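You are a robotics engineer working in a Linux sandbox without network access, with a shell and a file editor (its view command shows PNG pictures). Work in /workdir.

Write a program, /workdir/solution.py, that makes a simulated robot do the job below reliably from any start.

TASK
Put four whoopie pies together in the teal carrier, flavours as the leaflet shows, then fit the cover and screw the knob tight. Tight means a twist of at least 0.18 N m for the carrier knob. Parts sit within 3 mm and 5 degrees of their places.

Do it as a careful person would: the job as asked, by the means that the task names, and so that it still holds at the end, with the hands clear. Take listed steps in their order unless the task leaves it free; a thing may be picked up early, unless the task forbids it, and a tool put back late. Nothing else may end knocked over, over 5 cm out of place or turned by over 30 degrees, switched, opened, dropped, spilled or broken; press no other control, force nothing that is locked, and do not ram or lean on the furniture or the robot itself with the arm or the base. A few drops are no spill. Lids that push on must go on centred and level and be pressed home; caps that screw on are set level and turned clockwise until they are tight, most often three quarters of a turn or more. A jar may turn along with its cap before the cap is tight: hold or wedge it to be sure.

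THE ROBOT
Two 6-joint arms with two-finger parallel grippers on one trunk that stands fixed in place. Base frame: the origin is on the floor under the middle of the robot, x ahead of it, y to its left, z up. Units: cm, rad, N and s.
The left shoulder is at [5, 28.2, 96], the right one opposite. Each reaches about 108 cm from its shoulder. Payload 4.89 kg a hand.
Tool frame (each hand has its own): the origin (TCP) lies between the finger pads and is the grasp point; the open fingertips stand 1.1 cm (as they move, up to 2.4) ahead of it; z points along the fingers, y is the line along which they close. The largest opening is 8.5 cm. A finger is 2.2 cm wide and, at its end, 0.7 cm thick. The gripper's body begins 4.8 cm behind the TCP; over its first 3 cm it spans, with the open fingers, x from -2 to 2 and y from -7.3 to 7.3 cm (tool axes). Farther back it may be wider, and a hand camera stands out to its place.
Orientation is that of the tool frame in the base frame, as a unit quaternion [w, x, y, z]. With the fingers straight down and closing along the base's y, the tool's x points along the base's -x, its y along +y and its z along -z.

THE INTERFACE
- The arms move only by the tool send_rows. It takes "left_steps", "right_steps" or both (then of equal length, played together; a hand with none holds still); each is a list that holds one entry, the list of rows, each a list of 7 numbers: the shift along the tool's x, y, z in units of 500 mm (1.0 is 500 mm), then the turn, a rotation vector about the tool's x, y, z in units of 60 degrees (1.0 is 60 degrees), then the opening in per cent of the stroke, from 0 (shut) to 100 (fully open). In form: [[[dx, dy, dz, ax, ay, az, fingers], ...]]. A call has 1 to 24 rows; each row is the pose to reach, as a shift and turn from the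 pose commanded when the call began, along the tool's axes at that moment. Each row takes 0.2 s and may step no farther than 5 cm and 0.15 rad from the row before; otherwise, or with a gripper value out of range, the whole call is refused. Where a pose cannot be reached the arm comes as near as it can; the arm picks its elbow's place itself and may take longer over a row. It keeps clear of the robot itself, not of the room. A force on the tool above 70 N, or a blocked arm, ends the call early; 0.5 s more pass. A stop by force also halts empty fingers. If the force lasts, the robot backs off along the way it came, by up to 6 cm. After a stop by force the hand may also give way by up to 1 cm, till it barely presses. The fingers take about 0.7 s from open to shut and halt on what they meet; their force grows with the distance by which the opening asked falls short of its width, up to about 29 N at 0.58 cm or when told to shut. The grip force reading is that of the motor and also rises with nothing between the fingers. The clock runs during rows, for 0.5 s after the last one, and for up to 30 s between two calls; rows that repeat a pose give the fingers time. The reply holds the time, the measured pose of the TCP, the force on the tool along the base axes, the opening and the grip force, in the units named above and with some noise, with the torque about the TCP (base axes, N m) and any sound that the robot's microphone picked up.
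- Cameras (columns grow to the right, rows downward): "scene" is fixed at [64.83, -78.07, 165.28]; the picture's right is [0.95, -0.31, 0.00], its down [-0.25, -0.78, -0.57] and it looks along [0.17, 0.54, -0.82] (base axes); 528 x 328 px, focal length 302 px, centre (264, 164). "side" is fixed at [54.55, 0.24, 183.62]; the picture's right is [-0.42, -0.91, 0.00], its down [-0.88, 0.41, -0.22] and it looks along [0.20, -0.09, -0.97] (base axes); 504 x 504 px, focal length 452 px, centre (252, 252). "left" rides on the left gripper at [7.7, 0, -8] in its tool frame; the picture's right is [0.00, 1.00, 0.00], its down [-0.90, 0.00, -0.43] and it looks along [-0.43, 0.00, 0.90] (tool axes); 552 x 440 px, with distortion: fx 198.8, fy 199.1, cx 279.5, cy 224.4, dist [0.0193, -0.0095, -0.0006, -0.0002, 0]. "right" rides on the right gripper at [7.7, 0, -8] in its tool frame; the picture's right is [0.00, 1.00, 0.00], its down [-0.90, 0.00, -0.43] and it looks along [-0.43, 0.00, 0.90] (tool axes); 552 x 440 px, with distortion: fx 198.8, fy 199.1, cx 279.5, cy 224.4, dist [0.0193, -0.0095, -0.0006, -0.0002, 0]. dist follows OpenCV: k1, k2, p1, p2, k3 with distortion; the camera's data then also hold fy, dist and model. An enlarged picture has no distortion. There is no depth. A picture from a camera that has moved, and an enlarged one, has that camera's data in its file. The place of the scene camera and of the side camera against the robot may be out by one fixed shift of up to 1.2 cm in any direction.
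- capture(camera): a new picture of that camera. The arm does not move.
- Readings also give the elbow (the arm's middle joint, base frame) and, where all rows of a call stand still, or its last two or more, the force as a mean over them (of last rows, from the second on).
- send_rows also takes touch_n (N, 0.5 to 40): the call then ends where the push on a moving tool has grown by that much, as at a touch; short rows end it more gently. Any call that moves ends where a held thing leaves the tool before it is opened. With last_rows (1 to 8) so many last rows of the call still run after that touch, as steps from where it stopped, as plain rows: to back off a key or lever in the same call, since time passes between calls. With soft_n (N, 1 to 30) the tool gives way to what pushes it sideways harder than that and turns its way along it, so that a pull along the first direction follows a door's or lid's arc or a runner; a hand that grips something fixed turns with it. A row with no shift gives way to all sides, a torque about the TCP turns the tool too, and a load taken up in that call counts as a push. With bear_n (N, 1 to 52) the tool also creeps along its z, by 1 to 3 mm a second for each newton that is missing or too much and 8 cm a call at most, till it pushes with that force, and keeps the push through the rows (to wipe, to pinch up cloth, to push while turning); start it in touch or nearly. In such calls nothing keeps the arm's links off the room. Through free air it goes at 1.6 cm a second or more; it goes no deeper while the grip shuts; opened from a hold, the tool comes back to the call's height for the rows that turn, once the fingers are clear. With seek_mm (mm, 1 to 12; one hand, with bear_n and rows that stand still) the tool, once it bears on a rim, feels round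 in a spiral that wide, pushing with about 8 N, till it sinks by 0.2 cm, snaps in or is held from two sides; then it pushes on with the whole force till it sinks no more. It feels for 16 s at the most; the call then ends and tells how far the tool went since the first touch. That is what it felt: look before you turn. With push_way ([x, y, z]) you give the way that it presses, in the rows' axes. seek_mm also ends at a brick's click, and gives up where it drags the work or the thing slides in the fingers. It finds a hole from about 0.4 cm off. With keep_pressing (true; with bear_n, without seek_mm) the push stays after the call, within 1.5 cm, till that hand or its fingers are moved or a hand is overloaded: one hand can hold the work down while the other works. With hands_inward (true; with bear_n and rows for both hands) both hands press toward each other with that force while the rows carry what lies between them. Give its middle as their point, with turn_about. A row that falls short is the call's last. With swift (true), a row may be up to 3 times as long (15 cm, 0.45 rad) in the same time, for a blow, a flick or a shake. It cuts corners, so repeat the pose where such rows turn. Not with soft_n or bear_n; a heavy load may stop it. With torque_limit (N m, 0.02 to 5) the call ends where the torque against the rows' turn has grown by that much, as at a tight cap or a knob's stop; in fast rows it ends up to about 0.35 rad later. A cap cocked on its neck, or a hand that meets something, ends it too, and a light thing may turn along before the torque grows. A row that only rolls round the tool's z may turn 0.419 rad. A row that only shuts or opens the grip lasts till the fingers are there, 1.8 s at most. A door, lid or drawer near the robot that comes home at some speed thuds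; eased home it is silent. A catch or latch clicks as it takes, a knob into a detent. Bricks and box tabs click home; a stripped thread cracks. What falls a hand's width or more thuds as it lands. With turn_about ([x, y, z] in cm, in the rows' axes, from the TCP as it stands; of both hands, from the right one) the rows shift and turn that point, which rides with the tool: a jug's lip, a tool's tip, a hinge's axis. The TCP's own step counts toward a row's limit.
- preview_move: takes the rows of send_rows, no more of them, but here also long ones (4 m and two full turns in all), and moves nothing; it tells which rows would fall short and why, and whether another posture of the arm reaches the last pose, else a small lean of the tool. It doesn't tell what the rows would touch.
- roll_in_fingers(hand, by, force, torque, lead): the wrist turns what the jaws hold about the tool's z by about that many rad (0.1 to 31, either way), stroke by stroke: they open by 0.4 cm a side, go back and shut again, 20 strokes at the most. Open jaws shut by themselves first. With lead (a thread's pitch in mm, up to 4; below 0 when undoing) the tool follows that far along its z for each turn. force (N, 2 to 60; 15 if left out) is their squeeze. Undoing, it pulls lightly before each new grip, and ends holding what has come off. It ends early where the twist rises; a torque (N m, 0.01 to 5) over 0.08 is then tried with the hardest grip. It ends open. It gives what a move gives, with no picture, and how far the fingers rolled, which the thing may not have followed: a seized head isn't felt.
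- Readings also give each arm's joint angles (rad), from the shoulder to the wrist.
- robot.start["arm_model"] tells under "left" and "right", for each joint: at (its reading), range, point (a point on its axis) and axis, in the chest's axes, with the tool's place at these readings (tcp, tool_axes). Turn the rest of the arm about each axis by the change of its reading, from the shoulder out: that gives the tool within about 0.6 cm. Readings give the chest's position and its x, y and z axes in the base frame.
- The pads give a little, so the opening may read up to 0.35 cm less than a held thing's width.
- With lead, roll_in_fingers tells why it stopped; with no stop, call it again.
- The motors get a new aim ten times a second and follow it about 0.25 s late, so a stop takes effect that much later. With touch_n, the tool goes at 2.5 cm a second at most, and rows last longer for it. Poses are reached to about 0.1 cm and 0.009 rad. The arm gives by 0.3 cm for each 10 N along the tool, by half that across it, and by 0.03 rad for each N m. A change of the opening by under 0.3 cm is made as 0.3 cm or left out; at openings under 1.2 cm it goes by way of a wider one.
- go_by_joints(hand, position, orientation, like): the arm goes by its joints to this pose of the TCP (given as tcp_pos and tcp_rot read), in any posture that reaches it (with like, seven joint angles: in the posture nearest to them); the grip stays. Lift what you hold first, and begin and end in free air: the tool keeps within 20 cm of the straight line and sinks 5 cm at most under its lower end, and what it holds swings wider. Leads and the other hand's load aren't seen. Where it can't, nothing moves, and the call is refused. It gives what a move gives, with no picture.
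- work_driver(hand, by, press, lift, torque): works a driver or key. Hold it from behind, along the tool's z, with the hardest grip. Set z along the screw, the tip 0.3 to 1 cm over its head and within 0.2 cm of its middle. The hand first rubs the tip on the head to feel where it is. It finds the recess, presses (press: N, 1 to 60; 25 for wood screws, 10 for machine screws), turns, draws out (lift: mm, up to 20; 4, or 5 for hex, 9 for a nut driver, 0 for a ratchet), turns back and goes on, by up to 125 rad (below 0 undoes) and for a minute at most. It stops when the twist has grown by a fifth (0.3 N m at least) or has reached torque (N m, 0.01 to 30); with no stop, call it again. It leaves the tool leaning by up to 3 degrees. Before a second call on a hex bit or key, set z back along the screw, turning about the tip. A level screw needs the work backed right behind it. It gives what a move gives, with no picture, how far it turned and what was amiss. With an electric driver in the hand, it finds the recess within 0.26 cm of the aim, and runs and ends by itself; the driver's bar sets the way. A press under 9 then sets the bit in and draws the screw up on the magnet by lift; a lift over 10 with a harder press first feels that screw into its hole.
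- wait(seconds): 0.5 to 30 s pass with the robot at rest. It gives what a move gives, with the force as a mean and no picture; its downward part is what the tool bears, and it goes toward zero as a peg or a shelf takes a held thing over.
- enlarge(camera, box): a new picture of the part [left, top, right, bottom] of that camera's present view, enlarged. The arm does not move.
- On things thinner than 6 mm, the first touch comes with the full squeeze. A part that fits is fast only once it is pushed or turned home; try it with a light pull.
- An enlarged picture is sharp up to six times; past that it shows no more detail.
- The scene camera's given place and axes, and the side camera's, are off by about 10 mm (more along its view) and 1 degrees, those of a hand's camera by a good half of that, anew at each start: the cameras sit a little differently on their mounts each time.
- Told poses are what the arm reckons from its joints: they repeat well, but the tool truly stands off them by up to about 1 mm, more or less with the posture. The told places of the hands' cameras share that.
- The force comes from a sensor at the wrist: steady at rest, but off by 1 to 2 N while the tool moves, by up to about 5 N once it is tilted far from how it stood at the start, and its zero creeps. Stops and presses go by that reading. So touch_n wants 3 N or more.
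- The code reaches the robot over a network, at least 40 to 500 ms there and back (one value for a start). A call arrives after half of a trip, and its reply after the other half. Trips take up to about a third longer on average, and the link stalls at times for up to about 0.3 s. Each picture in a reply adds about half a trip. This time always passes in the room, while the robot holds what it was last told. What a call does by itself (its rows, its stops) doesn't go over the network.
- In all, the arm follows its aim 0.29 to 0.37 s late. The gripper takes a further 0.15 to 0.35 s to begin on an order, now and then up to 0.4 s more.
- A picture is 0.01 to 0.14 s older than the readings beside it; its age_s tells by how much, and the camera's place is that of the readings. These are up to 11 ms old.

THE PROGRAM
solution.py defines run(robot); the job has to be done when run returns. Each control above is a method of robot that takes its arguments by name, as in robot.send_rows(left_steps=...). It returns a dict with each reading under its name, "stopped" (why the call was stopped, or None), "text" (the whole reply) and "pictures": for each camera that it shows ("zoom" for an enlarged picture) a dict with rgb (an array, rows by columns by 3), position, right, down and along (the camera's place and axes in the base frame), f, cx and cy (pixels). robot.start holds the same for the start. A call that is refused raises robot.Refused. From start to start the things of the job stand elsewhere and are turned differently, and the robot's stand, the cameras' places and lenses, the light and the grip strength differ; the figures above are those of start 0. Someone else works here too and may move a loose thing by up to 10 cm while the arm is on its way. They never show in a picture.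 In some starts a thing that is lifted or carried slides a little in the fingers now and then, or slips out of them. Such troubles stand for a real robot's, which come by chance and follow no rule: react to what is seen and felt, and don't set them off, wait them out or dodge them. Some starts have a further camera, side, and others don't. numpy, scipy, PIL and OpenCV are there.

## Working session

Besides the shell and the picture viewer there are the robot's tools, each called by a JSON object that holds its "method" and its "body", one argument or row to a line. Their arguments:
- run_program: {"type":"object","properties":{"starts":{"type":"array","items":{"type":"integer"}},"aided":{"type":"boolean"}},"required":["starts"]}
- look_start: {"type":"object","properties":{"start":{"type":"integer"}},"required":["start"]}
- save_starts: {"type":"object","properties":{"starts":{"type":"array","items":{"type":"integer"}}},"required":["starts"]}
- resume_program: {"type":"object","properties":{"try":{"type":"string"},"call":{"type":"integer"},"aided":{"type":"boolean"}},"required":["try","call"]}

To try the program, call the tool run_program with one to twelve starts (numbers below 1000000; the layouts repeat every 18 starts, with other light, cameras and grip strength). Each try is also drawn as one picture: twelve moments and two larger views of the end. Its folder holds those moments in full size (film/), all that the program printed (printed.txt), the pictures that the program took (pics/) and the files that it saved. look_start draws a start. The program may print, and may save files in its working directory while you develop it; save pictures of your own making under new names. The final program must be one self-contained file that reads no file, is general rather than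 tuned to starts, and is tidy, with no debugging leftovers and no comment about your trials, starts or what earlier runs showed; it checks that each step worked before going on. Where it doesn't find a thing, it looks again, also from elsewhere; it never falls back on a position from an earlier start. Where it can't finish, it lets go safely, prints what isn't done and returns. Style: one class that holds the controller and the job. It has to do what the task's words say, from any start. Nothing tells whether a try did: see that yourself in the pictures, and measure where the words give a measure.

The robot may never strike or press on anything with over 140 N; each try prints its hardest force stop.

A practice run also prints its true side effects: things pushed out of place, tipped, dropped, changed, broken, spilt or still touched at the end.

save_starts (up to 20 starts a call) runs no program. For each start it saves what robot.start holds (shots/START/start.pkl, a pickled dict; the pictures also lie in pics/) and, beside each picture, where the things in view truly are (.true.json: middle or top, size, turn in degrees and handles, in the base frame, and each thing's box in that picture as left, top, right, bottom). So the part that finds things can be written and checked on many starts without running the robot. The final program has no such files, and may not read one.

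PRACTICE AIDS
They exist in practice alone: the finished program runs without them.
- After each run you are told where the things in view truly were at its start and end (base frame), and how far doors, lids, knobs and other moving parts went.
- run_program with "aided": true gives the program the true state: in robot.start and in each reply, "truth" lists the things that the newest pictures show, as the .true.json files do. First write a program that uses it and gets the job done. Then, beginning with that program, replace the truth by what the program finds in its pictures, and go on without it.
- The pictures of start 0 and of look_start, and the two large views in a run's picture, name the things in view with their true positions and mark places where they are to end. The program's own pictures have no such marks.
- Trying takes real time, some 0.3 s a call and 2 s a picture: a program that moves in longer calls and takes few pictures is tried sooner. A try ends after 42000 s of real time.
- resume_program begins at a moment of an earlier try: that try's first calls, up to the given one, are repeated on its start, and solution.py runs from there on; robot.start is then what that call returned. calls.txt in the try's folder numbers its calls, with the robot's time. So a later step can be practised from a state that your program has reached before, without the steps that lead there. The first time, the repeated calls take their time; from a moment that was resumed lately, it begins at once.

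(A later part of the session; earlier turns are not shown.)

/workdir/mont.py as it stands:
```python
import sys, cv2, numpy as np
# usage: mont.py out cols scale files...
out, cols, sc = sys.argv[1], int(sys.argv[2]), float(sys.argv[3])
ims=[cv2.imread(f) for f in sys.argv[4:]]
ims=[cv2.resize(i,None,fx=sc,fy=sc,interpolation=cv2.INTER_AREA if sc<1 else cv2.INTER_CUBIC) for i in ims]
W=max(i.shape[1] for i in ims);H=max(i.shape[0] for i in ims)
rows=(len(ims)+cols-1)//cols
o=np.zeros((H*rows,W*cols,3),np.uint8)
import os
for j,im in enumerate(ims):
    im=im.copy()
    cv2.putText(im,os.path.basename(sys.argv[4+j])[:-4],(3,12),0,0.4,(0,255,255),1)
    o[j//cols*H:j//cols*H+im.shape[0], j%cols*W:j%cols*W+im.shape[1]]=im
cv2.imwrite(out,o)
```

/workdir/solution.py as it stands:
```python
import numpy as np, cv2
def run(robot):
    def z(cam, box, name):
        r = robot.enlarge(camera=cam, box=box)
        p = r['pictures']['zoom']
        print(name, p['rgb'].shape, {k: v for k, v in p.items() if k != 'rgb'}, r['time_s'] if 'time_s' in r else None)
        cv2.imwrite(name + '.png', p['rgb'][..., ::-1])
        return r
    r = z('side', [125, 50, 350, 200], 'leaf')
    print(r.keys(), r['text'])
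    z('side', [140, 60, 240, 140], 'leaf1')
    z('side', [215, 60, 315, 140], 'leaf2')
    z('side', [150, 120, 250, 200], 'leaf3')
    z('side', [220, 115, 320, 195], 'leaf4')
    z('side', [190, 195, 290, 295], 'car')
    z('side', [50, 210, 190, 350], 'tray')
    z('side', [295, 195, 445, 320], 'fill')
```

View /workdir/runs/002_start16/film.png

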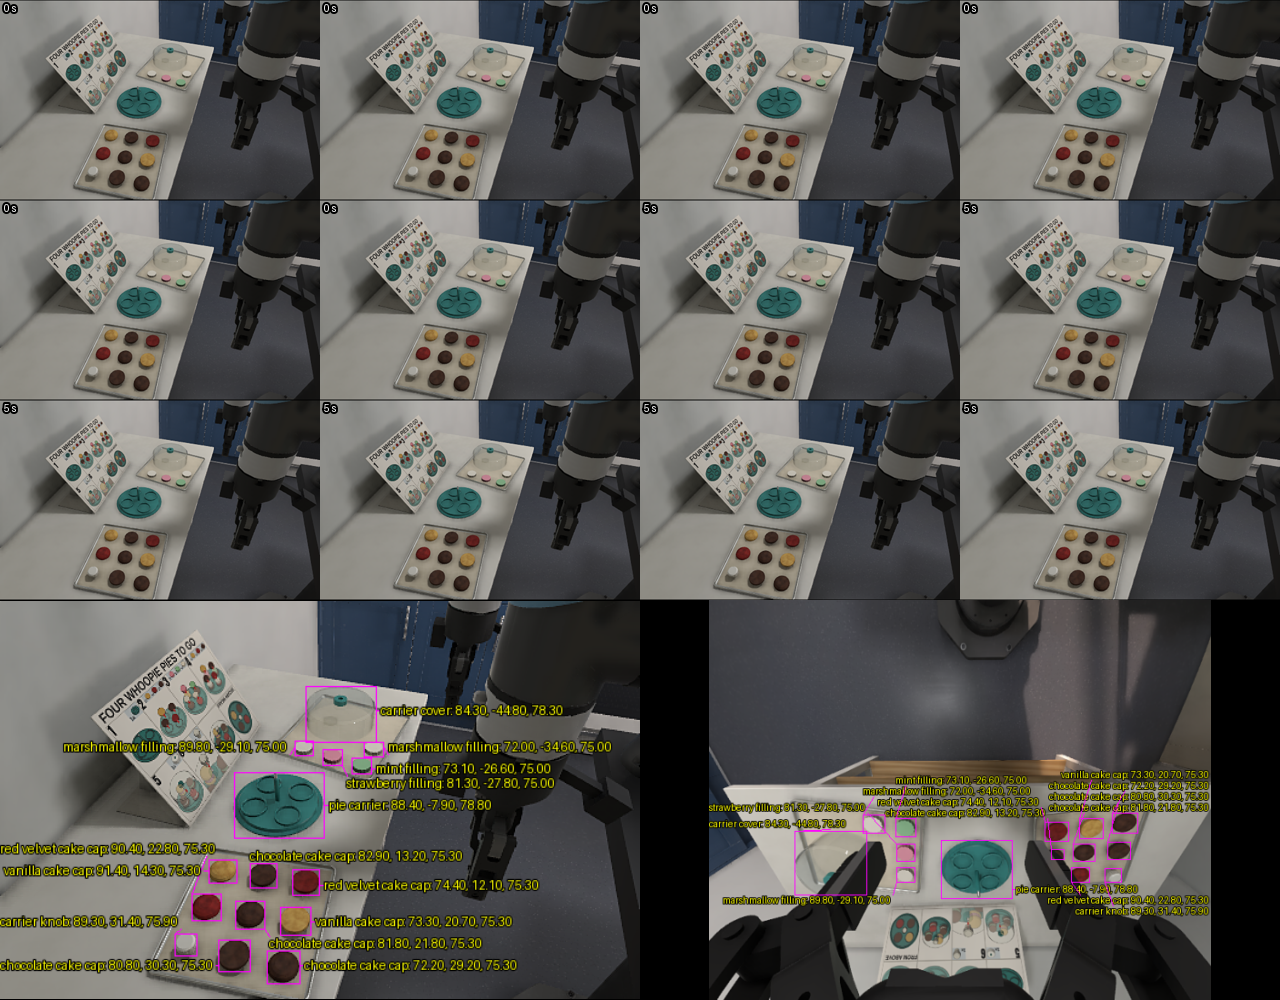

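```bash
cd /workdir; cat > lib.py <<'E'
import numpy as np, cv2, pickle, re
from scipy.spatial.transform import Rotation as Rot
DOWN = np.diag([-1., 1., -1.])
def quat(q): return Rot.from_quat([q[1], q[2], q[3], q[0]]).as_matrix()
def ori(yaw=0., tilt=0.):
    """yaw about the vertical (deg), then lean of the fingers away from the camera side (deg)"""
    return Rot.from_euler('z', yaw, degrees=True).as_matrix() @ Rot.from_euler('y', -tilt, degrees=True).as_matrix() @ DOWN
class X:
    def __init__(s, robot):
        s.r = robot; s.last = robot.start; s.cmd = {}; s.gap = {}; s.n = 0; s.log = []
        for h in ('left', 'right'):
            s.cmd[h] = s.pose(h); s.gap[h] = s.last[h + '_finger_gap']
        s.truth = robot.start.get('truth')
    def pose(s, h): return np.array(s.last[h + '_tcp_pos']), quat(s.last[h + '_tcp_rot'])
    def took(s, r):
        s.last = {**s.last, **r}
        if r.get('truth'): s.truth = r['truth']
        return r
    def move(s, h, p=None, R=None, gap=None, step=4.0, hold=0, **kw):
        p0, R0 = s.cmd[h]
        p = p0 if p is None else np.array(p, float); R = R0 if R is None else R
        if gap is not None: s.gap[h] = gap
        w = Rot.from_matrix(R0.T @ R).as_rotvec()
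        n = int(max(1, np.ceil(np.linalg.norm(p - p0) / step), np.ceil(np.linalg.norm(w) / 0.14)))
        poses = [(p0 + (p - p0) * k / n, R0 @ Rot.from_rotvec(w * k / n).as_matrix()) for k in range(1, n + 1)] + [(p, R)] * hold
        while poses:
            part, poses = poses[:24], poses[24:]
            a, A = s.cmd[h]
            rows = [[*map(float, A.T @ (q - a) / 50), *map(float, Rot.from_matrix(A.T @ Q).as_rotvec() / (np.pi / 3)), float(s.gap[h] / 8.5 * 100)] for q, Q in part]
            r = s.took(s.r.send_rows(**{h + '_steps': [rows]}, **kw))
            s.cmd[h] = part[-1]
            if r['stopped']:
                print('STOPPED', r['stopped']); s.cmd[h] = s.pose(h); break
        return r
    def show(s, h, tag=''):
        l = s.last; p, R = s.pose(h)
        print(tag, 't', l['time_s'], 'p', p, 'err', (p - s.cmd[h][0]).round(2), np.degrees(Rot.from_matrix(R @ s.cmd[h][1].T).as_rotvec()).round(2), 'gap', l[h + '_finger_gap'], 'cmd', round(s.gap[h], 2), 'gf', l[h + '_grip_force'], 'F', l[h + '_ft_force'], 'T', l[h + '_torque'])
    def pic(s, cam, name, box=None):
        r = s.took(s.r.enlarge(camera=cam, box=box) if box else s.r.capture(camera=cam))
        p = r['pictures']['zoom' if box else cam]
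        cv2.imwrite(name + '.png', p['rgb'][..., ::-1])
        pickle.dump({'pic': p, 'last': {k: v for k, v in s.last.items() if k not in ('pictures',)}, 'truth': s.truth}, open(name + '.pkl', 'wb'))
        return p
    def things(s, name):
        T = s.truth['things'] if isinstance(s.truth, dict) and 'things' in s.truth else s.truth
        return [t for t in T if name in t['name']]
E
cat > e1.py <<'E'
def run(robot):
    x = X(robot)
    print(type(x.truth), str(x.truth)[:600])
    cap = [t for t in x.things('red velvet') if t['tilt'] > 90][0]
    c = np.array(cap['centre']); print(c)
    r = x.move('left', [60, 45, 105])
    print(r.keys()); print(r['text'])
    x.move('right', [c[0], c[1], 90], ori(0)); x.show('right')
    r = x.move('right', hold=2); x.show('right'); print(r['text'])
    r = robot.capture(camera='right'); print(r.keys(), r['text'])
    x.pic('right', 'a0')
    x.pic('right', 'a1', [140, 110, 420, 330])
    x.move('right', gap=6.4); x.show('right')
    x.move('right', [c[0], c[1], 79]); x.show('right')
    x.pic('right', 'a2', [140, 110, 420, 330])
    r = x.move('right', [c[0], c[1], 75], step=0.2, touch_n=4); x.show('right', 'touch'); print(r['text'])
    z = x.pose('right')[0][2]
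    x.move('right', [c[0], c[1], z + 0.6]); x.show('right')
    for g in [5.5, 6.2, 5.4, 6.2, 5.35, 6.2, 5.3, 6.2, 5.25, 6.2, 5.2, 6.2, 5.1, 6.2, 5.0]:
        x.move('right', gap=g, hold=2); x.show('right')
    x.pic('right', 'a3', [140, 110, 420, 330])
    x.move('right', [c[0], c[1], z + 4]); x.show('right')
    x.pic('right', 'a4', [140, 110, 420, 330])
    print(x.things('red velvet'))
    x.move('right', [c[0], c[1], z + 0.65]); x.show('right')
    x.move('right', gap=6.4); x.move('right', [c[0], c[1], z + 10])
    x.pic('right', 'a5', [140, 110, 420, 330])
    print(robot.preview_move(right_steps=[[[-0.6, 0, 0, 0, 0, 0, 50]]]))
E
cat lib.py e1.py > solution.py
```

```text
(no output)
```

{"method": "run_program", "body": {
  "starts": [11],
  "aided": true
}}

```text
start 11: the program crashed; ended at 0 s after 1 calls; force stops 0; side effects: none; picture: runs/003_start11/film.png
truly, at the start (base frame, cm): pie carrier middle [76.7, -16.4, 78.8], turned 5.0 degrees; chocolate cake cap middle [82.2, 5.4, 75.3], turned -167.0 degrees; marshmallow filling middle [84.7, -35.2, 75.0], turned -86.0 degrees; chocolate cake cap middle [80.3, 13.8, 75.3], turned -77.0 degrees; red velvet cake cap middle [73.9, 3.4, 75.3], turned -127.0 degrees; marshmallow filling middle [68.5, -44.5, 75.0], turned -86.0 degrees; red velvet cake cap middle [88.6, 15.7, 75.3], turned -7.0 degrees; chocolate cake cap middle [78.3, 22.1, 75.3], turned -87.0 degrees; mint filling middle [67.9, -36.5, 75.0], turned -86.0 degrees; chocolate cake cap middle [69.9, 20.2, 75.3], turned 63.0 degrees; vanilla cake cap middle [71.9, 11.8, 75.3], turned -47.0 degrees; strawberry filling middle [76.2, -35.9, 75.0], turned -86.0 degrees; vanilla cake cap middle [90.6, 7.4, 75.3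], turned 133.0 degrees; carrier cover middle [82.8, -51.7, 78.3], turned -86.0 degrees; carrier knob middle [86.7, 24.1, 75.9], turned -77.0 degrees; cake tray middle [80.3, 13.8, 74.5], turned -77.0 degrees
truly, at the end (base frame, cm): pie carrier middle [76.7, -16.4, 78.8], turned 5.0 degrees; chocolate cake cap middle [82.2, 5.4, 75.3], turned -167.0 degrees; marshmallow filling middle [84.7, -35.2, 75.0], turned -86.0 degrees; chocolate cake cap middle [80.3, 13.8, 75.3], turned -77.0 degrees; red velvet cake cap middle [73.9, 3.4, 75.3], turned -127.0 degrees; marshmallow filling middle [68.5, -44.5, 75.0], turned -86.0 degrees; red velvet cake cap middle [88.6, 15.7, 75.3], turned -7.0 degrees; chocolate cake cap middle [78.3, 22.1, 75.3], turned -87.0 degrees; mint filling middle [67.9, -36.5, 75.0], turned -86.0 degrees; chocolate cake cap middle [69.9, 20.2, 75.3], turned 63.0 degrees; vanilla cake cap middle [71.9, 11.8, 75.3], turned -47.0 degrees; strawberry filling middle [76.2, -35.9, 75.0], turned -86.0 degrees; vanilla cake cap middle [90.6, 7.4, 75.3], turned 133.0 degrees; carrier cover middle [82.8, -51.7, 78.3], turned -86.0 degrees; carrier knob middle [86.7, 24.1, 75.9], turned -77.0 degrees; cake tray middle [80.3, 13.8, 74.5], turned -77.0 degrees
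<class 'list'> [{'name': 'pie carrier', 'centre': [76.7, -16.4, 78.8], 'size': [21.0, 21.0, 9.6], 'yaw': 5.0, 'tilt': 0, 'foot_top_z': [74.0, 83.6]}, {'name': 'chocolate cake cap', 'centre': [82.2, 5.4, 75.3], 'size': [5.4, 5.4, 1.8], 'yaw': -167.0, 'tilt': 180, 'foot_top_z': [74.4, 76.2]}, {'name': 'marshmallow filling', 'centre': [84.7, -35.2, 75.0], 'size': [4.9, 4.9, 1.3], 'yaw': -86.0, 'tilt': 0, 'foot_top_z': [74.4, 75.7]}, {'name': 'chocolate cake cap', 'centre': [80.3, 13.8, 75.3], 'size': [5.4, 5.4, 1.8], 'yaw': -77.0, 'tilt': 0, 'foot_top_z': [74.4, 76.2]}, {'name': 'red velvet cake cap', 'centre':
[73.9  3.4 75.3]
Traceback (most recent call last):
  File "solution.py", line 52, in run
    r = x.move('left', [60, 45, 105])
  File "solution.py", line 30, in move
    r = s.took(s.r.send_rows(**{h + '_steps': [rows]}, **kw))
               ~~~~~~~~~~~~~^^^^^^^^^^^^^^^^^^^^^^^^^^^^^^^^
Refused: 100.35294117647058 is not a number from 0 to 100
```

```bash
cd /workdir; sed -i 's|float(s.gap\[h\] / 8.5 \* 100)|float(min(100, s.gap[h] / 8.5 * 100))|' lib.py; sed -i '/print(type(x.truth)/d' e1.py; cat lib.py e1.py > solution.py
```

```text
(no output)
```

{"method": "run_program", "body": {
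  "starts": [11],
  "aided": true
}}

```text
start 11: the program ran to its end; ended at 56 s after 34 calls; force stops 0; side effects: none; picture: runs/004_start11/film.png
truly, at the start (base frame, cm): pie carrier middle [76.7, -16.4, 78.8], turned 5.0 degrees; chocolate cake cap middle [82.2, 5.4, 75.3], turned -167.0 degrees; marshmallow filling middle [84.7, -35.2, 75.0], turned -86.0 degrees; chocolate cake cap middle [80.3, 13.8, 75.3], turned -77.0 degrees; red velvet cake cap middle [73.9, 3.4, 75.3], turned -127.0 degrees; marshmallow filling middle [68.5, -44.5, 75.0], turned -86.0 degrees; red velvet cake cap middle [88.6, 15.7, 75.3], turned -7.0 degrees; chocolate cake cap middle [78.3, 22.1, 75.3], turned -87.0 degrees; mint filling middle [67.9, -36.5, 75.0], turned -86.0 degrees; chocolate cake cap middle [69.9, 20.2, 75.3], turned 63.0 degrees; vanilla cake cap middle [71.9, 11.8, 75.3], turned -47.0 degrees; strawberry filling middle [76.2, -35.9, 75.0], turned -86.0 degrees; vanilla cake cap middle [90.6, 7.4, 75.3], turned 133.0 degrees; carrier cover middle [82.8, -51.7, 78.3], turned -86.0 degrees; carrier knob middle [86.7, 24.1, 75.9], turned -77.0 degrees; cake tray middle [80.3, 13.8, 74.5], turned -77.0 degrees
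truly, at the end (base frame, cm): pie carrier middle [76.7, -16.4, 78.8], turned 5.0 degrees; chocolate cake cap middle [82.2, 5.4, 75.3], turned -167.0 degrees; marshmallow filling middle [84.7, -35.2, 75.0], turned -86.0 degrees; chocolate cake cap middle [80.3, 13.8, 75.3], turned -77.0 degrees; red velvet cake cap middle [73.9, 3.4, 75.3], turned -127.0 degrees; marshmallow filling middle [68.5, -44.5, 75.0], turned -86.0 degrees; red velvet cake cap middle [88.6, 15.7, 75.3], turned -7.0 degrees; chocolate cake cap middle [78.3, 22.1, 75.3], turned -87.0 degrees; mint filling middle [67.9, -36.5, 75.0], turned -86.0 degrees; chocolate cake cap middle [69.9, 20.2, 75.3], turned 63.0 degrees; vanilla cake cap middle [71.9, 11.8, 75.3], turned -47.0 degrees; strawberry filling middle [76.2, -35.9, 75.0], turned -86.0 degrees; vanilla cake cap middle [90.6, 7.4, 75.3], turned 133.0 degrees; carrier cover middle [82.8, -51.7, 78.3], turned -86.0 degrees; carrier knob middle [86.7, 24.1, 75.9], turned -77.0 degrees; cake tray middle [80.3, 13.8, 74.5], turned -77.0 degrees
ort by 18.4 cm and 0.0 rad; no clear posture reaches the last pose from here)', 'right hand would fall short': 'row 1 (row 1: joint 3 at its end (1 is at the shoulder); short by 18.4 cm and 0.0 rad; no clear posture reaches the last pose from here)', 'truth': [{'name': 'pie carrier', 'centre': [76.7, -16.4, 78.8], 'size': [21.0, 21.0, 9.6], 'yaw': 5.0, 'tilt': 0, 'foot_top_z': [74.0, 83.6]}, {'name': 'chocolate cake cap', 'centre': [82.2, 5.4, 75.3], 'size': [5.4, 5.4, 1.8], 'yaw': -167.0, 'tilt': 180, 'foot_top_z': [74.4, 76.2]}, {'name': 'marshmallow filling', 'centre': [84.7, -35.2, 75.0], 'size': [4.9, 4.9, 1.3], 'yaw': -86.0, 'tilt': 0, 'foot_top_z': [74.4, 75.7]}, {'name': 'chocolate cake cap',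 'centre': [80.3, 13.8, 75.3], 'size': [5.4, 5.4, 1.8], 'yaw': -77.0, 'tilt': 0, 'foot_top_z': [74.4, 76.2]}, {'name': 'red velvet cake cap', 'centre': [73.9, 3.4, 75.3], 'size': [5.4, 5.4, 1.8], 'yaw': -127.0, 'tilt': 180, 'foot_top_z': [74.4, 76.2]}, {'name': 'marshmallow filling', 'centre': [68.5, -44.5, 75.0], 'size': [4.9, 4.9, 1.3], 'yaw': -86.0, 'tilt': 0, 'foot_top_z': [74.4, 75.7]}, {'name': 'red velvet cake cap', 'centre': [88.6, 15.7, 75.3], 'size': [5.4, 5.4, 1.8], 'yaw': -7.0, 'tilt': 0, 'foot_top_z': [74.4, 76.2]}, {'name': 'chocolate cake cap', 'centre': [78.3, 22.1, 75.3], 'size': [5.4, 5.4, 1.8], 'yaw': -87.0, 'tilt': 180, 'foot_top_z': [74.4, 76.2]}, {'name': 'mint filling', 'centre': [67.9, -36.5, 75.0], 'size': [4.9, 4.9, 1.3], 'yaw': -86.0, 'tilt': 0, 'foot_top_z': [74.4, 75.7]}, {'name': 'chocolate cake cap', 'centre': [69.9, 20.2, 75.3], 'size': [5.4, 5.4, 1.8], 'yaw': 63.0, 'tilt': 0, 'foot_top_z': [74.4, 76.2]}, {'name': 'vanilla cake cap', 'centre': [71.9, 11.8, 75.3], 'size': [5.4, 5.4, 1.8], 'yaw': -47.0, 'tilt': 180, 'foot_top_z': [74.4, 76.2]}, {'name': 'strawberry filling', 'centre': [76.2, -35.9, 75.0], 'size': [4.9, 4.9, 1.3], 'yaw': -86.0, 'tilt': 0, 'foot_top_z': [74.4, 75.7]}, {'name': 'vanilla cake cap', 'centre': [90.6, 7.4, 75.3], 'size': [5.4, 5.4, 1.8], 'yaw': 133.0, 'tilt': 0, 'foot_top_z': [74.4, 76.2]}, {'name': 'carrier cover', 'centre': [82.8, -51.7, 78.3], 'size': [20.0, 20.0, 7.8], 'yaw': -86.0, 'tilt': 0, 'foot_top_z': [74.4, 82.2]}, {'name': 'carrier knob', 'centre': [86.7, 24.1, 75.9], 'size': [3.4, 3.4, 3.0], 'yaw': -77.0, 'tilt': 0, 'foot_top_z': [74.4, 77.4]}, {'name': 'cake tray', 'centre': [80.3, 13.8, 74.5], 'size': [28.0, 28.0, 1.1], 'yaw': -77.0, 'tilt': 0, 'foot_top_z': [74.0, 75.1]}], 'pictures': {}}
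```

```bash
cd /workdir; D=runs/004_start11; cut -c1-420 $D/printed.txt | grep -v '^left_' | head -90; python3 mont.py v/a.png 3 0.9 $D/a?.png
```

```text
[73.9  3.4 75.3]
dict_keys(['stopped', 'text', 'time_s', 'left_tcp_pos', 'left_tcp_rot', 'left_ft_force', 'left_torque', 'left_finger_gap', 'left_grip_force', 'left_joint angles', 'left_elbow', 'right_tcp_pos', 'right_tcp_rot', 'right_ft_force', 'right_torque', 'right_finger_gap', 'right_grip_force', 'right_joint angles', 'right_elbow', "left joints allow a turn about the tool's z of", 'chest position', 'chest axes', 'truth', 'pictur
time_s: 1.2
right_tcp_pos: [51.45, -22.4, 109.02]
right_tcp_rot: [0.0, 0.001, 1.0, 0.001]
right_ft_force: [0.0, 0.0, 0.4]
right_torque: [-0.03, 0.0, 0.0]
right_finger_gap: 8.53
right_grip_force: 0.1
right_joint angles: [0.133, -0.03, 0.0, 1.735, 1.707, 1.569, 0.134]
right_elbow: [4.69, -41.5, 138.51]
left joints allow a turn about the tool's z of: [2.618, -3.316]
chest position: [0.0, 0.01, 95.99]
chest axes: [[1.0, 0.0, 0.0], [0.0, 1.0, 0.0], [0.0, 0.0, 1.0]]
 t 5.0 p [73.94  3.44 90.14] err [0.04 0.04 0.14] [ 0.11 -0.   -0.11] gap 8.53 cmd 8.53 gf 0.1 F [-0.2, 0.1, 0.1] T [-0.03, -0.04, -0.01]
 t 7.4 p [73.92  3.4  89.99] err [ 0.02  0.   -0.01] [ 0.11 -0.   -0.11] gap 8.53 cmd 8.53 gf 0.0 F [-0.1, -0.4, 0.5] T [0.05, -0.02, 0.0]
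time_s: 7.4
right_tcp_pos: [73.92, 3.4, 89.99]
right_tcp_rot: [0.0, 0.001, 1.0, 0.001]
right_ft_force: [-0.1, -0.4, 0.5]
right_mean force: [-0.17, 0.0, 0.2]
right_torque: [0.05, -0.02, 0.0]
right_finger_gap: 8.53
right_grip_force: 0.0
right_joint angles: [0.424, 0.869, 0.0, 0.939, 1.81, 1.569, 0.426]
right_elbow: [35.3, -27.98, 123.4]
right joints allow a turn about the tool's z of: [2.618, -3.491]
chest position: [0.0, 0.01, 95.99]
chest axes: [[1.0, 0.0, 0.0], [0.0, 1.0, 0.0], [0.0, 0.0, 1.0]]
dict_keys(['stopped', 'text', 'taken', 'truth', 'pictures']) taken
 t 10.9 p [73.92  3.4  89.99] err [ 0.02  0.   -0.01] [ 0.11 -0.   -0.11] gap 6.41 cmd 6.4 gf 0.0 F [-0.1, -0.2, 0.4] T [0.02, -0.02, -0.01]
 t 12.6 p [73.89  3.44 78.99] err [-0.01  0.04 -0.01] [ 0.11 -0.   -0.11] gap 6.41 cmd 6.4 gf 0.0 F [0.0, -0.3, 0.8] T [0.03, 0.01, 0.01]
STOPPED stopped in row 17 (right hand): the force on the tool changed by as much as was asked; the commanded pose now lies on the row's line, as far along as the tool got
touch t 17.4 p [73.89  3.42 76.11] err [0. 0. 0.] [0. 0. 0.] gap 6.44 cmd 6.4 gf 0.3 F [-0.6, 0.1, 2.0] T [-0.02, -0.03, 0.0]
time_s: 17.4
right_tcp_pos: [73.89, 3.42, 76.11]
right_tcp_rot: [0.0, 0.001, 1.0, 0.001]
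right_ft_force: [-0.6, 0.1, 2.0]
right_torque: [-0.02, -0.03, 0.0]
right_finger_gap: 6.44
right_grip_force: 0.3
right_joint angles: [0.424, 1.009, 0.0, 1.051, 2.059, 1.571, 0.426]
right_elbow: [38.5, -26.59, 118.7]
right joints allow a turn about the tool's z of: [2.618, -3.491]
chest position: [0.0, 0.01, 95.99]
chest axes: [[1.0, 0.0, 0.0], [0.0, 1.0, 0.0], [0.0, 0.0, 1.0]]
stopped in row 17 (right hand): the force on the tool changed by as much as was asked; the commanded pose now lies on the row's line, as far along as the tool got
 t 18.7 p [73.91  3.4  76.7 ] err [ 0.01  0.   -0.01] [0. 0. 0.] gap 6.44 cmd 6.4 gf 0.1 F [-0.1, 0.0, 0.1] T [-0.01, -0.02, -0.01]
 t 20.6 p [73.91  3.4  76.7 ] err [ 0.01  0.   -0.01] [0. 0. 0.] gap 5.51 cmd 5.5 gf 0.0 F [0.1, 0.0, 0.0] T [-0.01, 0.01, -0.01]
 t 22.6 p [73.91  3.4  76.7 ] err [ 0.01  0.   -0.01] [0. 0. 0.] gap 6.23 cmd 6.2 gf 0.1 F [-0.1, 0.1, 0.0] T [-0.03, -0.01, -0.01]
 t 24.6 p [73.91  3.4  76.7 ] err [ 0.01  0.   -0.01] [0. 0. 0.] gap 5.39 cmd 5.4 gf 0.1 F [0.2, 0.1, 0.3] T [-0.02, 0.02, -0.01]
 t 26.5 p [73.91  3.4  76.7 ] err [ 0.01  0.   -0.01] [0. 0. 0.] gap 6.23 cmd 6.2 gf 0.1 F [0.1, 0.1, 0.2] T [-0.03, 0.01, -0.01]
 t 28.5 p [73.91  3.4  76.7 ] err [ 0.01  0.   -0.01] [0. 0. 0.] gap 5.37 cmd 5.35 gf 0.1 F [0.0, -0.2, 0.0] T [0.02, -0.01, -0.01]
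 t 30.4 p [73.91  3.4  76.7 ] err [ 0.01  0.   -0.01] [0. 0. 0.] gap 6.23 cmd 6.2 gf 0.1 F [0.2, 0.2, 0.0] T [-0.04, 0.02, -0.01]
 t 32.4 p [73.91  3.4  76.7 ] err [ 0.01  0.   -0.01] [0. 0. 0.] gap 5.37 cmd 5.3 gf 0.6 F [0.2, 0.0, 0.0] T [-0.01, 0.03, -0.01]
 t 34.2 p [73.91  3.4  76.7 ] err [ 0.01  0.   -0.01] [0. 0. 0.] gap 6.23 cmd 6.2 gf 0.1 F [-0.1, 0.1, 0.1] T [-0.03, -0.02, -0.02]
 t 36.0 p [73.91  3.4  76.71] err [0.01 0.   0.  ] [0. 0. 0.] gap 5.28 cmd 5.25 gf 0.1 F [0.1, 0.1, 0.6] T [-0.03, 0.03, -0.01]
 t 38.0 p [73.91  3.4  76.71] err [0.01 0.   0.  ] [0. 0. 0.] gap 6.29 cmd 6.2 gf 0.1 F [0.0, 0.1, -0.1] T [-0.02, 0.0, -0.02]
STOPPED stopped in row 3 (right hand): the held thing left the tool; the commanded pose is now the measured one
 t 40.1 p [73.91  3.4  76.71] err [0. 0. 0.] [0. 0. 0.] gap 5.25 cmd 5.2 gf 0.1 F [0.1, -0.5, 0.1] T [0.06, 0.0, -0.01]
 t 42.1 p [73.91  3.4  76.72] err [0.   0.   0.01] [0. 0. 0.] gap 6.23 cmd 6.2 gf 0.1 F [0.2, -0.2, 0.3] T [0.03, 0.03, -0.01]
 t 43.9 p [73.91  3.39 76.75] err [ 0.   -0.01  0.04] [0. 0. 0.] gap 5.19 cmd 5.1 gf 1.2 F [0.1, -0.3, 1.0] T [0.03, 0.01, -0.01]
 t 45.9 p [73.91  3.39 76.74] err [ 0.   -0.01  0.03] [0. 0. 0.] gap 6.29 cmd 6.2 gf 0.0 F [0.2, -0.2, 0.4] T [0.02, 0.02, -0.01]
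 t 47.6 p [73.9   3.39 76.8 ] err [-0.01 -0.01  0.09] [0. 0. 0.] gap 5.05 cmd 5.0 gf 2.0 F [0.3, -0.2, 1.8] T [0.02, 0.03, 0.0]
 t 49.3 p [73.91  3.4  80.06] err [ 0.01  0.   -0.05] [0. 0. 0.] gap 5.05 cmd 5.0 gf 1.1 F [0.0, 0.4, 0.0] T [-0.07, 0.0, -0.01]
[{'name': 'red velvet cake cap', 'centre': [73.8, 3.4, 78.6], 'size': [5.4, 5.4, 1.8], 'yaw': -127.0, 'tilt': 180, 'foot_top_z': [77.7, 79.5]}, {'name': 'red velvet cake cap', 'centre': [88.6, 15.7, 75.3], 'size': [5.4, 5.4, 1.8], 'yaw': -7.0, 'tilt': 0, 'foot_top_z': [74.4, 76.2]}]
STOPPED stopped in row 1 (right hand): the held thing left the tool; the commanded pose is now the measured one
 t 51.3 p [73.9   3.4  76.74] err [0. 0. 0.] [0. 0. 0.] gap 5.05 cmd 5.0 gf 1.2 F [0.1, -0.5, 0.6] T [0.07, 0.02, 0.0]
{'stopped': None, 'text': 'right hand would fall short: row 1 (row 1: joint 3 at its end (1 is at the shoulder); short by 18.4 cm and 0.0 rad; no clear posture reaches the last pose from here)', 'right hand would fall short': 'row 1 (row 1: joint 3 at its end (1 is at the shoulder); short by 18.4 cm and 0.0 rad; no clear posture reaches the last pose from here)', 'truth': [{'name': 'pie carrier', 'centre': [76.7, -16
```

View /workdir/v/a.png

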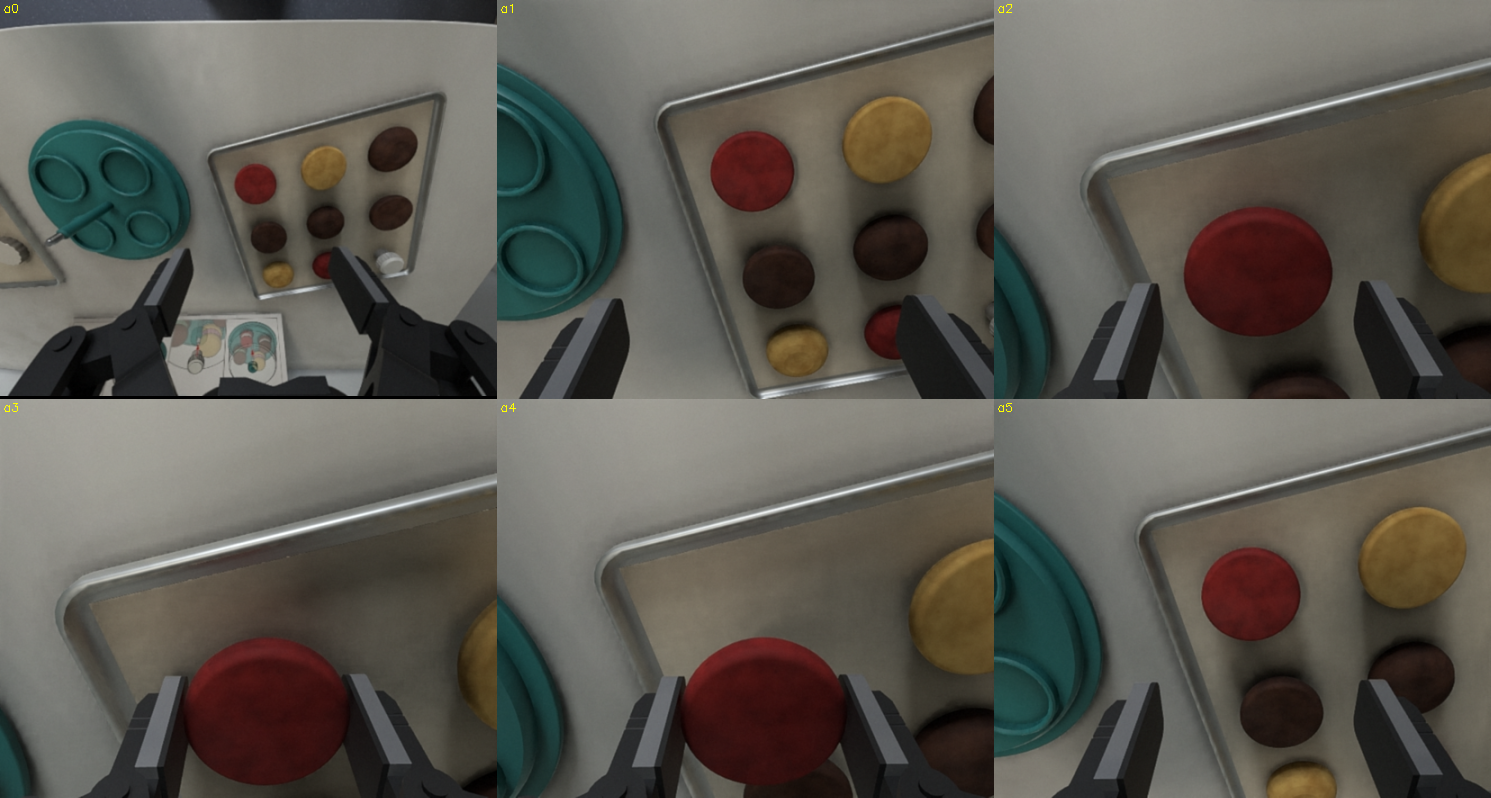

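```bash
cd /workdir; cat >> lib.py <<'E'
CAM = np.array([7.7, 0, -8.])
def aim(x, h, name, target, half):
    """enlarge about the world point, half width in cm"""
    p, R = x.pose(h); c = p + R @ CAM
    ax = R @ np.array([[0, 1, 0], [-.903, 0, -.43], [-.43, 0, .903]]).T
    q = ax.T @ (np.array(target) - c); u = 279.5 + 199 * q[0] / q[2]; v = 224.4 + 199 * q[1] / q[2]
    w = max(46, 199 * half / q[2]); hh = w * 440 / 552
    u = np.clip(u, w, 552 - w); v = np.clip(v, hh, 440 - hh)
    return x.pic(h, name, [int(u - w), int(v - hh), int(u + w), int(v + hh)])
E
cat > e2.py <<'E'
def run(robot):
    x = X(robot)
    g = lambda n: np.array(x.things(n)[0]['centre'])
    red = np.array([t for t in x.things('red velvet') if t['tilt'] > 90][0]['centre'])
    cho = min([np.array(t['centre']) for t in x.things('chocolate') if t['tilt'] < 90], key=lambda p: p[0])
    van = np.array([t for t in x.things('vanilla') if t['tilt'] < 90][0]['centre'])
    knob, car, cov, mint = g('knob'), g('pie carrier'), g('cover'), g('mint')
    x.move('right', [50, -45, 105])
    R = ori(0, 64.6)
    for nm, t, y, z in (('cho', cho, cho[1], 75.6), ('red', red, red[1], 75.8), ('knob', knob, knob[1] + 2, 76.5)):
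        x.move('left', np.array([58, y, 90]) - R @ CAM, R)
        x.move('left', np.array([58, y, z]) - R @ CAM, R); x.move('left', hold=1); x.show('left')
        aim(x, 'left', 's_' + nm, t, 3.5)
        x.move('left', np.array([58, y, 90]) - R @ CAM, R)
    R = ori(0)
    for nm, t, in (('cho', cho), ('red', red), ('van', van)):
        x.move('left', t + [0, 0, 16] - R @ CAM * [1, 1, 1] - ([9, 0, 0] if nm == 'van' else [0, 0, 0]), R); x.move('left', hold=1); x.show('left')
        aim(x, 'left', 't_' + nm, t, 4)
    x.move('left', [55, 45, 105])
    R = ori(0, 64.6)
    for nm, t, y, z, w in (('car', car - [0, 0, 0], car[1], 76, 11.5), ('post', car + [0, 0, 3], car[1], 83, 3), ('mint', mint, mint[1], 75.6, 3.5), ('cov', cov, cov[1] - 2, 81, 11.5)):
        x.move('right', np.array([58, y, 90]) - R @ CAM, R)
        x.move('right', np.array([58, y, z]) - R @ CAM, R); x.move('right', hold=1); x.show('right')
        aim(x, 'right', 's_' + nm, t, w)
        if nm == 'car': aim(x, 'right', 's_car2', car + [-6, 5, -3.5], 4)
        if nm == 'cov': aim(x, 'right', 's_cov2', cov + [0, 0, 3], 4)
        x.move('right', np.array([58, y, 90]) - R @ CAM, R)
    R = ori(0)
    x.move('right', [70, -40, 100], R)
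    for nm, t, H, w in (('mint', mint, 16, 4), ('cov', cov - [3, 0, 0], 24, 14), ('car', car - [5, 0, 0], 22, 17)):
        x.move('right', t + [0, 0, H] - R @ CAM, R); x.move('right', hold=1); x.show('right')
        aim(x, 'right', 't_' + nm, t if nm == 'mint' else t + [4, 0, 0], w)
E
cat lib.py e2.py > solution.py
```

```text
(no output)
```

{"method": "run_program", "body": {
  "starts": [0],
  "aided": true
}}

```text
start 0: the program ran to its end; ended at 71 s after 58 calls; force stops 0; side effects: none; picture: runs/005_start0/film.png
truly, at the start (base frame, cm): pie carrier middle [88.3, -14.3, 78.8], turned -91.0 degrees; chocolate cake cap middle [86.5, 8.5, 75.3], turned -162.0 degrees; marshmallow filling middle [87.4, -36.5, 75.0], turned -77.0 degrees; chocolate cake cap middle [83.8, 16.6, 75.3], turned -72.0 degrees; red velvet cake cap middle [78.3, 5.7, 75.3], turned -122.0 degrees; marshmallow filling middle [72.7, -48.0, 75.0], turned -77.0 degrees; red velvet cake cap middle [91.9, 19.3, 75.3], turned -2.0 degrees; chocolate cake cap middle [81.0, 24.8, 75.3], turned -82.0 degrees; mint filling middle [71.0, -40.2, 75.0], turned -77.0 degrees; chocolate cake cap middle [72.9, 22.1, 75.3], turned 68.0 degrees; vanilla cake cap middle [75.6, 13.9, 75.3], turned -42.0 degrees; strawberry filling middle [79.1, -38.4, 75.0], turned -77.0 degrees; vanilla cake cap middle [94.6, 11.2, 75.3], turned 138.0 degrees; carrier cover middle [87.9, -53.1, 78.3], turned -77.0 degrees; carrier knob middle [89.2, 27.5, 75.9], turned -72.0 degrees; cake tray middle [83.8, 16.6, 74.5], turned -72.0 degrees
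truly, at the end (base frame, cm): pie carrier middle [88.3, -14.3, 78.8], turned -91.0 degrees; chocolate cake cap middle [86.5, 8.5, 75.3], turned -162.0 degrees; marshmallow filling middle [87.4, -36.5, 75.0], turned -77.0 degrees; chocolate cake cap middle [83.8, 16.6, 75.3], turned -72.0 degrees; red velvet cake cap middle [78.3, 5.7, 75.3], turned -122.0 degrees; marshmallow filling middle [72.7, -48.0, 75.0], turned -77.0 degrees; red velvet cake cap middle [91.9, 19.3, 75.3], turned -2.0 degrees; chocolate cake cap middle [81.0, 24.8, 75.3], turned -82.0 degrees; mint filling middle [71.0, -40.2, 75.0], turned -77.0 degrees; chocolate cake cap middle [72.9, 22.1, 75.3], turned 68.0 degrees; vanilla cake cap middle [75.6, 13.9, 75.3], turned -42.0 degrees; strawberry filling middle [79.1, -38.4, 75.0], turned -77.0 degrees; vanilla cake cap middle [94.6, 11.2, 75.3], turned 138.0 degrees; carrier cover middle [87.9, -53.1, 78.3], turned -77.0 degrees; carrier knob middle [89.2, 27.5, 75.9], turned -72.0 degrees; leaflet middle [115.7, -18.5, 87.3], turned -82.0 degrees
 t 7.2 p [68.47 22.14 79.12] err [-0.06  0.04 -0.  ] [0.1  0.02 0.06] gap 8.5 cmd 8.5 gf 0.0 F [-1.8, 0.8, -1.2] T [-0.05, -0.16, -0.06]
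 t 14.6 p [68.51  5.71 79.29] err [-0.02  0.01 -0.03] [ 0.16  0.02 -0.04] gap 8.5 cmd 8.5 gf 0.0 F [-1.3, 0.8, -1.3] T [-0.06, -0.14, -0.06]
 t 22.2 p [68.51 29.57 79.98] err [-0.02  0.07 -0.04] [0.   0.02 0.  ] gap 8.5 cmd 8.5 gf 0.0 F [-1.4, 0.4, -1.2] T [-0.04, -0.14, -0.03]
 t 27.4 p [80.56 22.13 83.26] err [-0.04  0.03 -0.04] [0. 0. 0.] gap 8.5 cmd 8.5 gf 0.0 F [0.0, -0.2, 0.3] T [0.05, 0.0, 0.02]
 t 30.2 p [85.96  5.76 83.3 ] err [-0.04  0.06  0.  ] [0. 0. 0.] gap 8.5 cmd 8.5 gf 0.1 F [-0.1, 0.5, 0.5] T [-0.07, -0.01, -0.02]
 t 32.7 p [92.43 10.75 83.23] err [-0.87 -0.45 -0.07] [0. 0. 0.] gap 8.5 cmd 8.5 gf 0.1 F [-0.2, 0.1, -0.1] T [-0.02, -0.04, 0.02]
 t 41.6 p [ 68.53 -14.29  79.53] err [0.   0.01 0.01] [ 0.   -0.08  0.  ] gap 8.5 cmd 8.5 gf 0.1 F [-2.7, -3.0, -1.8] T [0.15, -0.4, 0.45]
 t 46.3 p [ 68.53 -14.31  86.47] err [ 0.   -0.01 -0.05] [ 0.   -0.08  0.  ] gap 8.5 cmd 8.5 gf 0.1 F [-2.1, -3.1, -2.5] T [0.16, -0.44, 0.45]
 t 52.1 p [ 68.54 -40.21  79.13] err [ 0.01 -0.01  0.01] [ 0.   -0.08  0.  ] gap 8.5 cmd 8.5 gf 0.0 F [-2.0, -2.9, -2.8] T [0.16, -0.47, 0.44]
 t 57.4 p [ 68.52 -55.08  84.51] err [-0.01  0.02 -0.01] [ 0.   -0.08  0.  ] gap 8.5 cmd 8.5 gf 0.1 F [-2.7, -3.2, -2.5] T [0.16, -0.49, 0.46]
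 t 64.2 p [ 78.69 -40.19  82.94] err [-0.01  0.01 -0.06] [-0.    0.   -0.23] gap 8.5 cmd 8.5 gf 0.0 F [-0.1, -0.1, 1.0] T [0.0, -0.02, -0.01]
 t 67.2 p [ 92.56 -53.1   94.32] err [-0.04  0.    0.02] [-0.    0.   -0.23] gap 8.5 cmd 8.5 gf 0.1 F [-0.5, -0.6, 0.0] T [0.08, -0.07, -0.01]
 t 71.0 p [ 90.96 -14.32  92.83] err [-0.04 -0.02  0.03] [-0.    0.   -0.23] gap 8.5 cmd 8.5 gf 0.1 F [-0.3, 0.0, 0.6] T [-0.01, -0.05, 0.0]
```

```bash
cd /workdir; D=runs/005_start0; python3 mont.py v/a.png 3 1 $D/s_*.png; python3 mont.py v/b.png 3 0.9 $D/t_*.png; python3 -c "
import pickle,glob
for f in sorted(glob.glob('$D/*.pkl')):
    d=pickle.load(open(f,'rb'));p=d['pic'];print(f[16:],p['rgb'].shape,p['position'],p['along'],p['f'],p['cx'],p['cy'])
    for t in d['truth']:
        if t['name']=='leaflet': L=t
print(L)
"
```

```text
s_car.pkl (443, 552, 3) [ 58.05 -14.3   76.03] [ 1.0e+00 -9.0e-04  3.4e-03] 728.4 279.4 157.2
s_car2.pkl (443, 552, 3) [ 58.05 -14.3   76.03] [ 1.     -0.001   0.0034] 1195.6 33.0 262.6
s_cho.pkl (443, 552, 3) [57.92 22.21 75.66] [ 1.e+00 -2.e-04  5.e-04] 1180.1 281.8 247.2
s_cov.pkl (443, 552, 3) [ 58.04 -55.11  81.02] [ 1.0e+00 -6.0e-04  3.4e-03] 719.4 229.1 287.5
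s_cov2.pkl (443, 552, 3) [ 58.04 -55.11  81.02] [ 1.0e+00 -6.0e-04  3.4e-03] 1193.4 201.1 214.6
s_knob.pkl (443, 552, 3) [57.95 29.63 76.52] [ 1.e+00 -5.e-04  5.e-04] 1194.5 356.7 244.6
s_mint.pkl (443, 552, 3) [ 58.04 -40.23  75.63] [ 1.0e+00 -6.0e-04  3.4e-03] 1026.9 275.9 272.1
s_post.pkl (443, 552, 3) [ 58.06 -14.3   83.01] [ 1.0e+00 -6.0e-04  3.2e-03] 1193.4 278.7 271.5
s_red.pkl (443, 552, 3) [57.94  5.79 75.85] [ 1.e+00 -4.e-04  4.e-04] 1192.1 278.7 253.7
t_car.pkl (443, 552, 3) [ 83.28 -14.32 100.85] [ 4.300e-01 -6.000e-04 -9.028e-01] 354.7 276.7 315.9
t_cho.pkl (443, 552, 3) [72.82 22.2  91.33] [ 4.303e-01 -3.000e-04 -9.027e-01] 991.0 280.9 688.1
t_cov.pkl (443, 552, 3) [ 84.9  -53.08 102.36] [ 4.299e-01 -9.000e-04 -9.030e-01] 463.7 276.9 353.4
t_mint.pkl (443, 552, 3) [ 71.03 -40.16  91.  ] [ 4.296e-01 -5.000e-04 -9.030e-01] 991.0 280.9 693.0
t_red.pkl (443, 552, 3) [78.18  5.78 91.34] [ 4.303e-01 -1.000e-04 -9.026e-01] 1000.3 283.5 692.5
t_van.pkl (443, 552, 3) [84.66 10.81 91.3 ] [ 4.303e-01 -2.000e-04 -9.026e-01] 1193.5 249.0 92.0
{'name': 'leaflet', 'centre': [115.7, -18.5, 87.3], 'size': [42.0, 19.3, 26.5], 'yaw': -82.0, 'tilt': 0, 'foot_top_z': [74.0, 100.5]}
```

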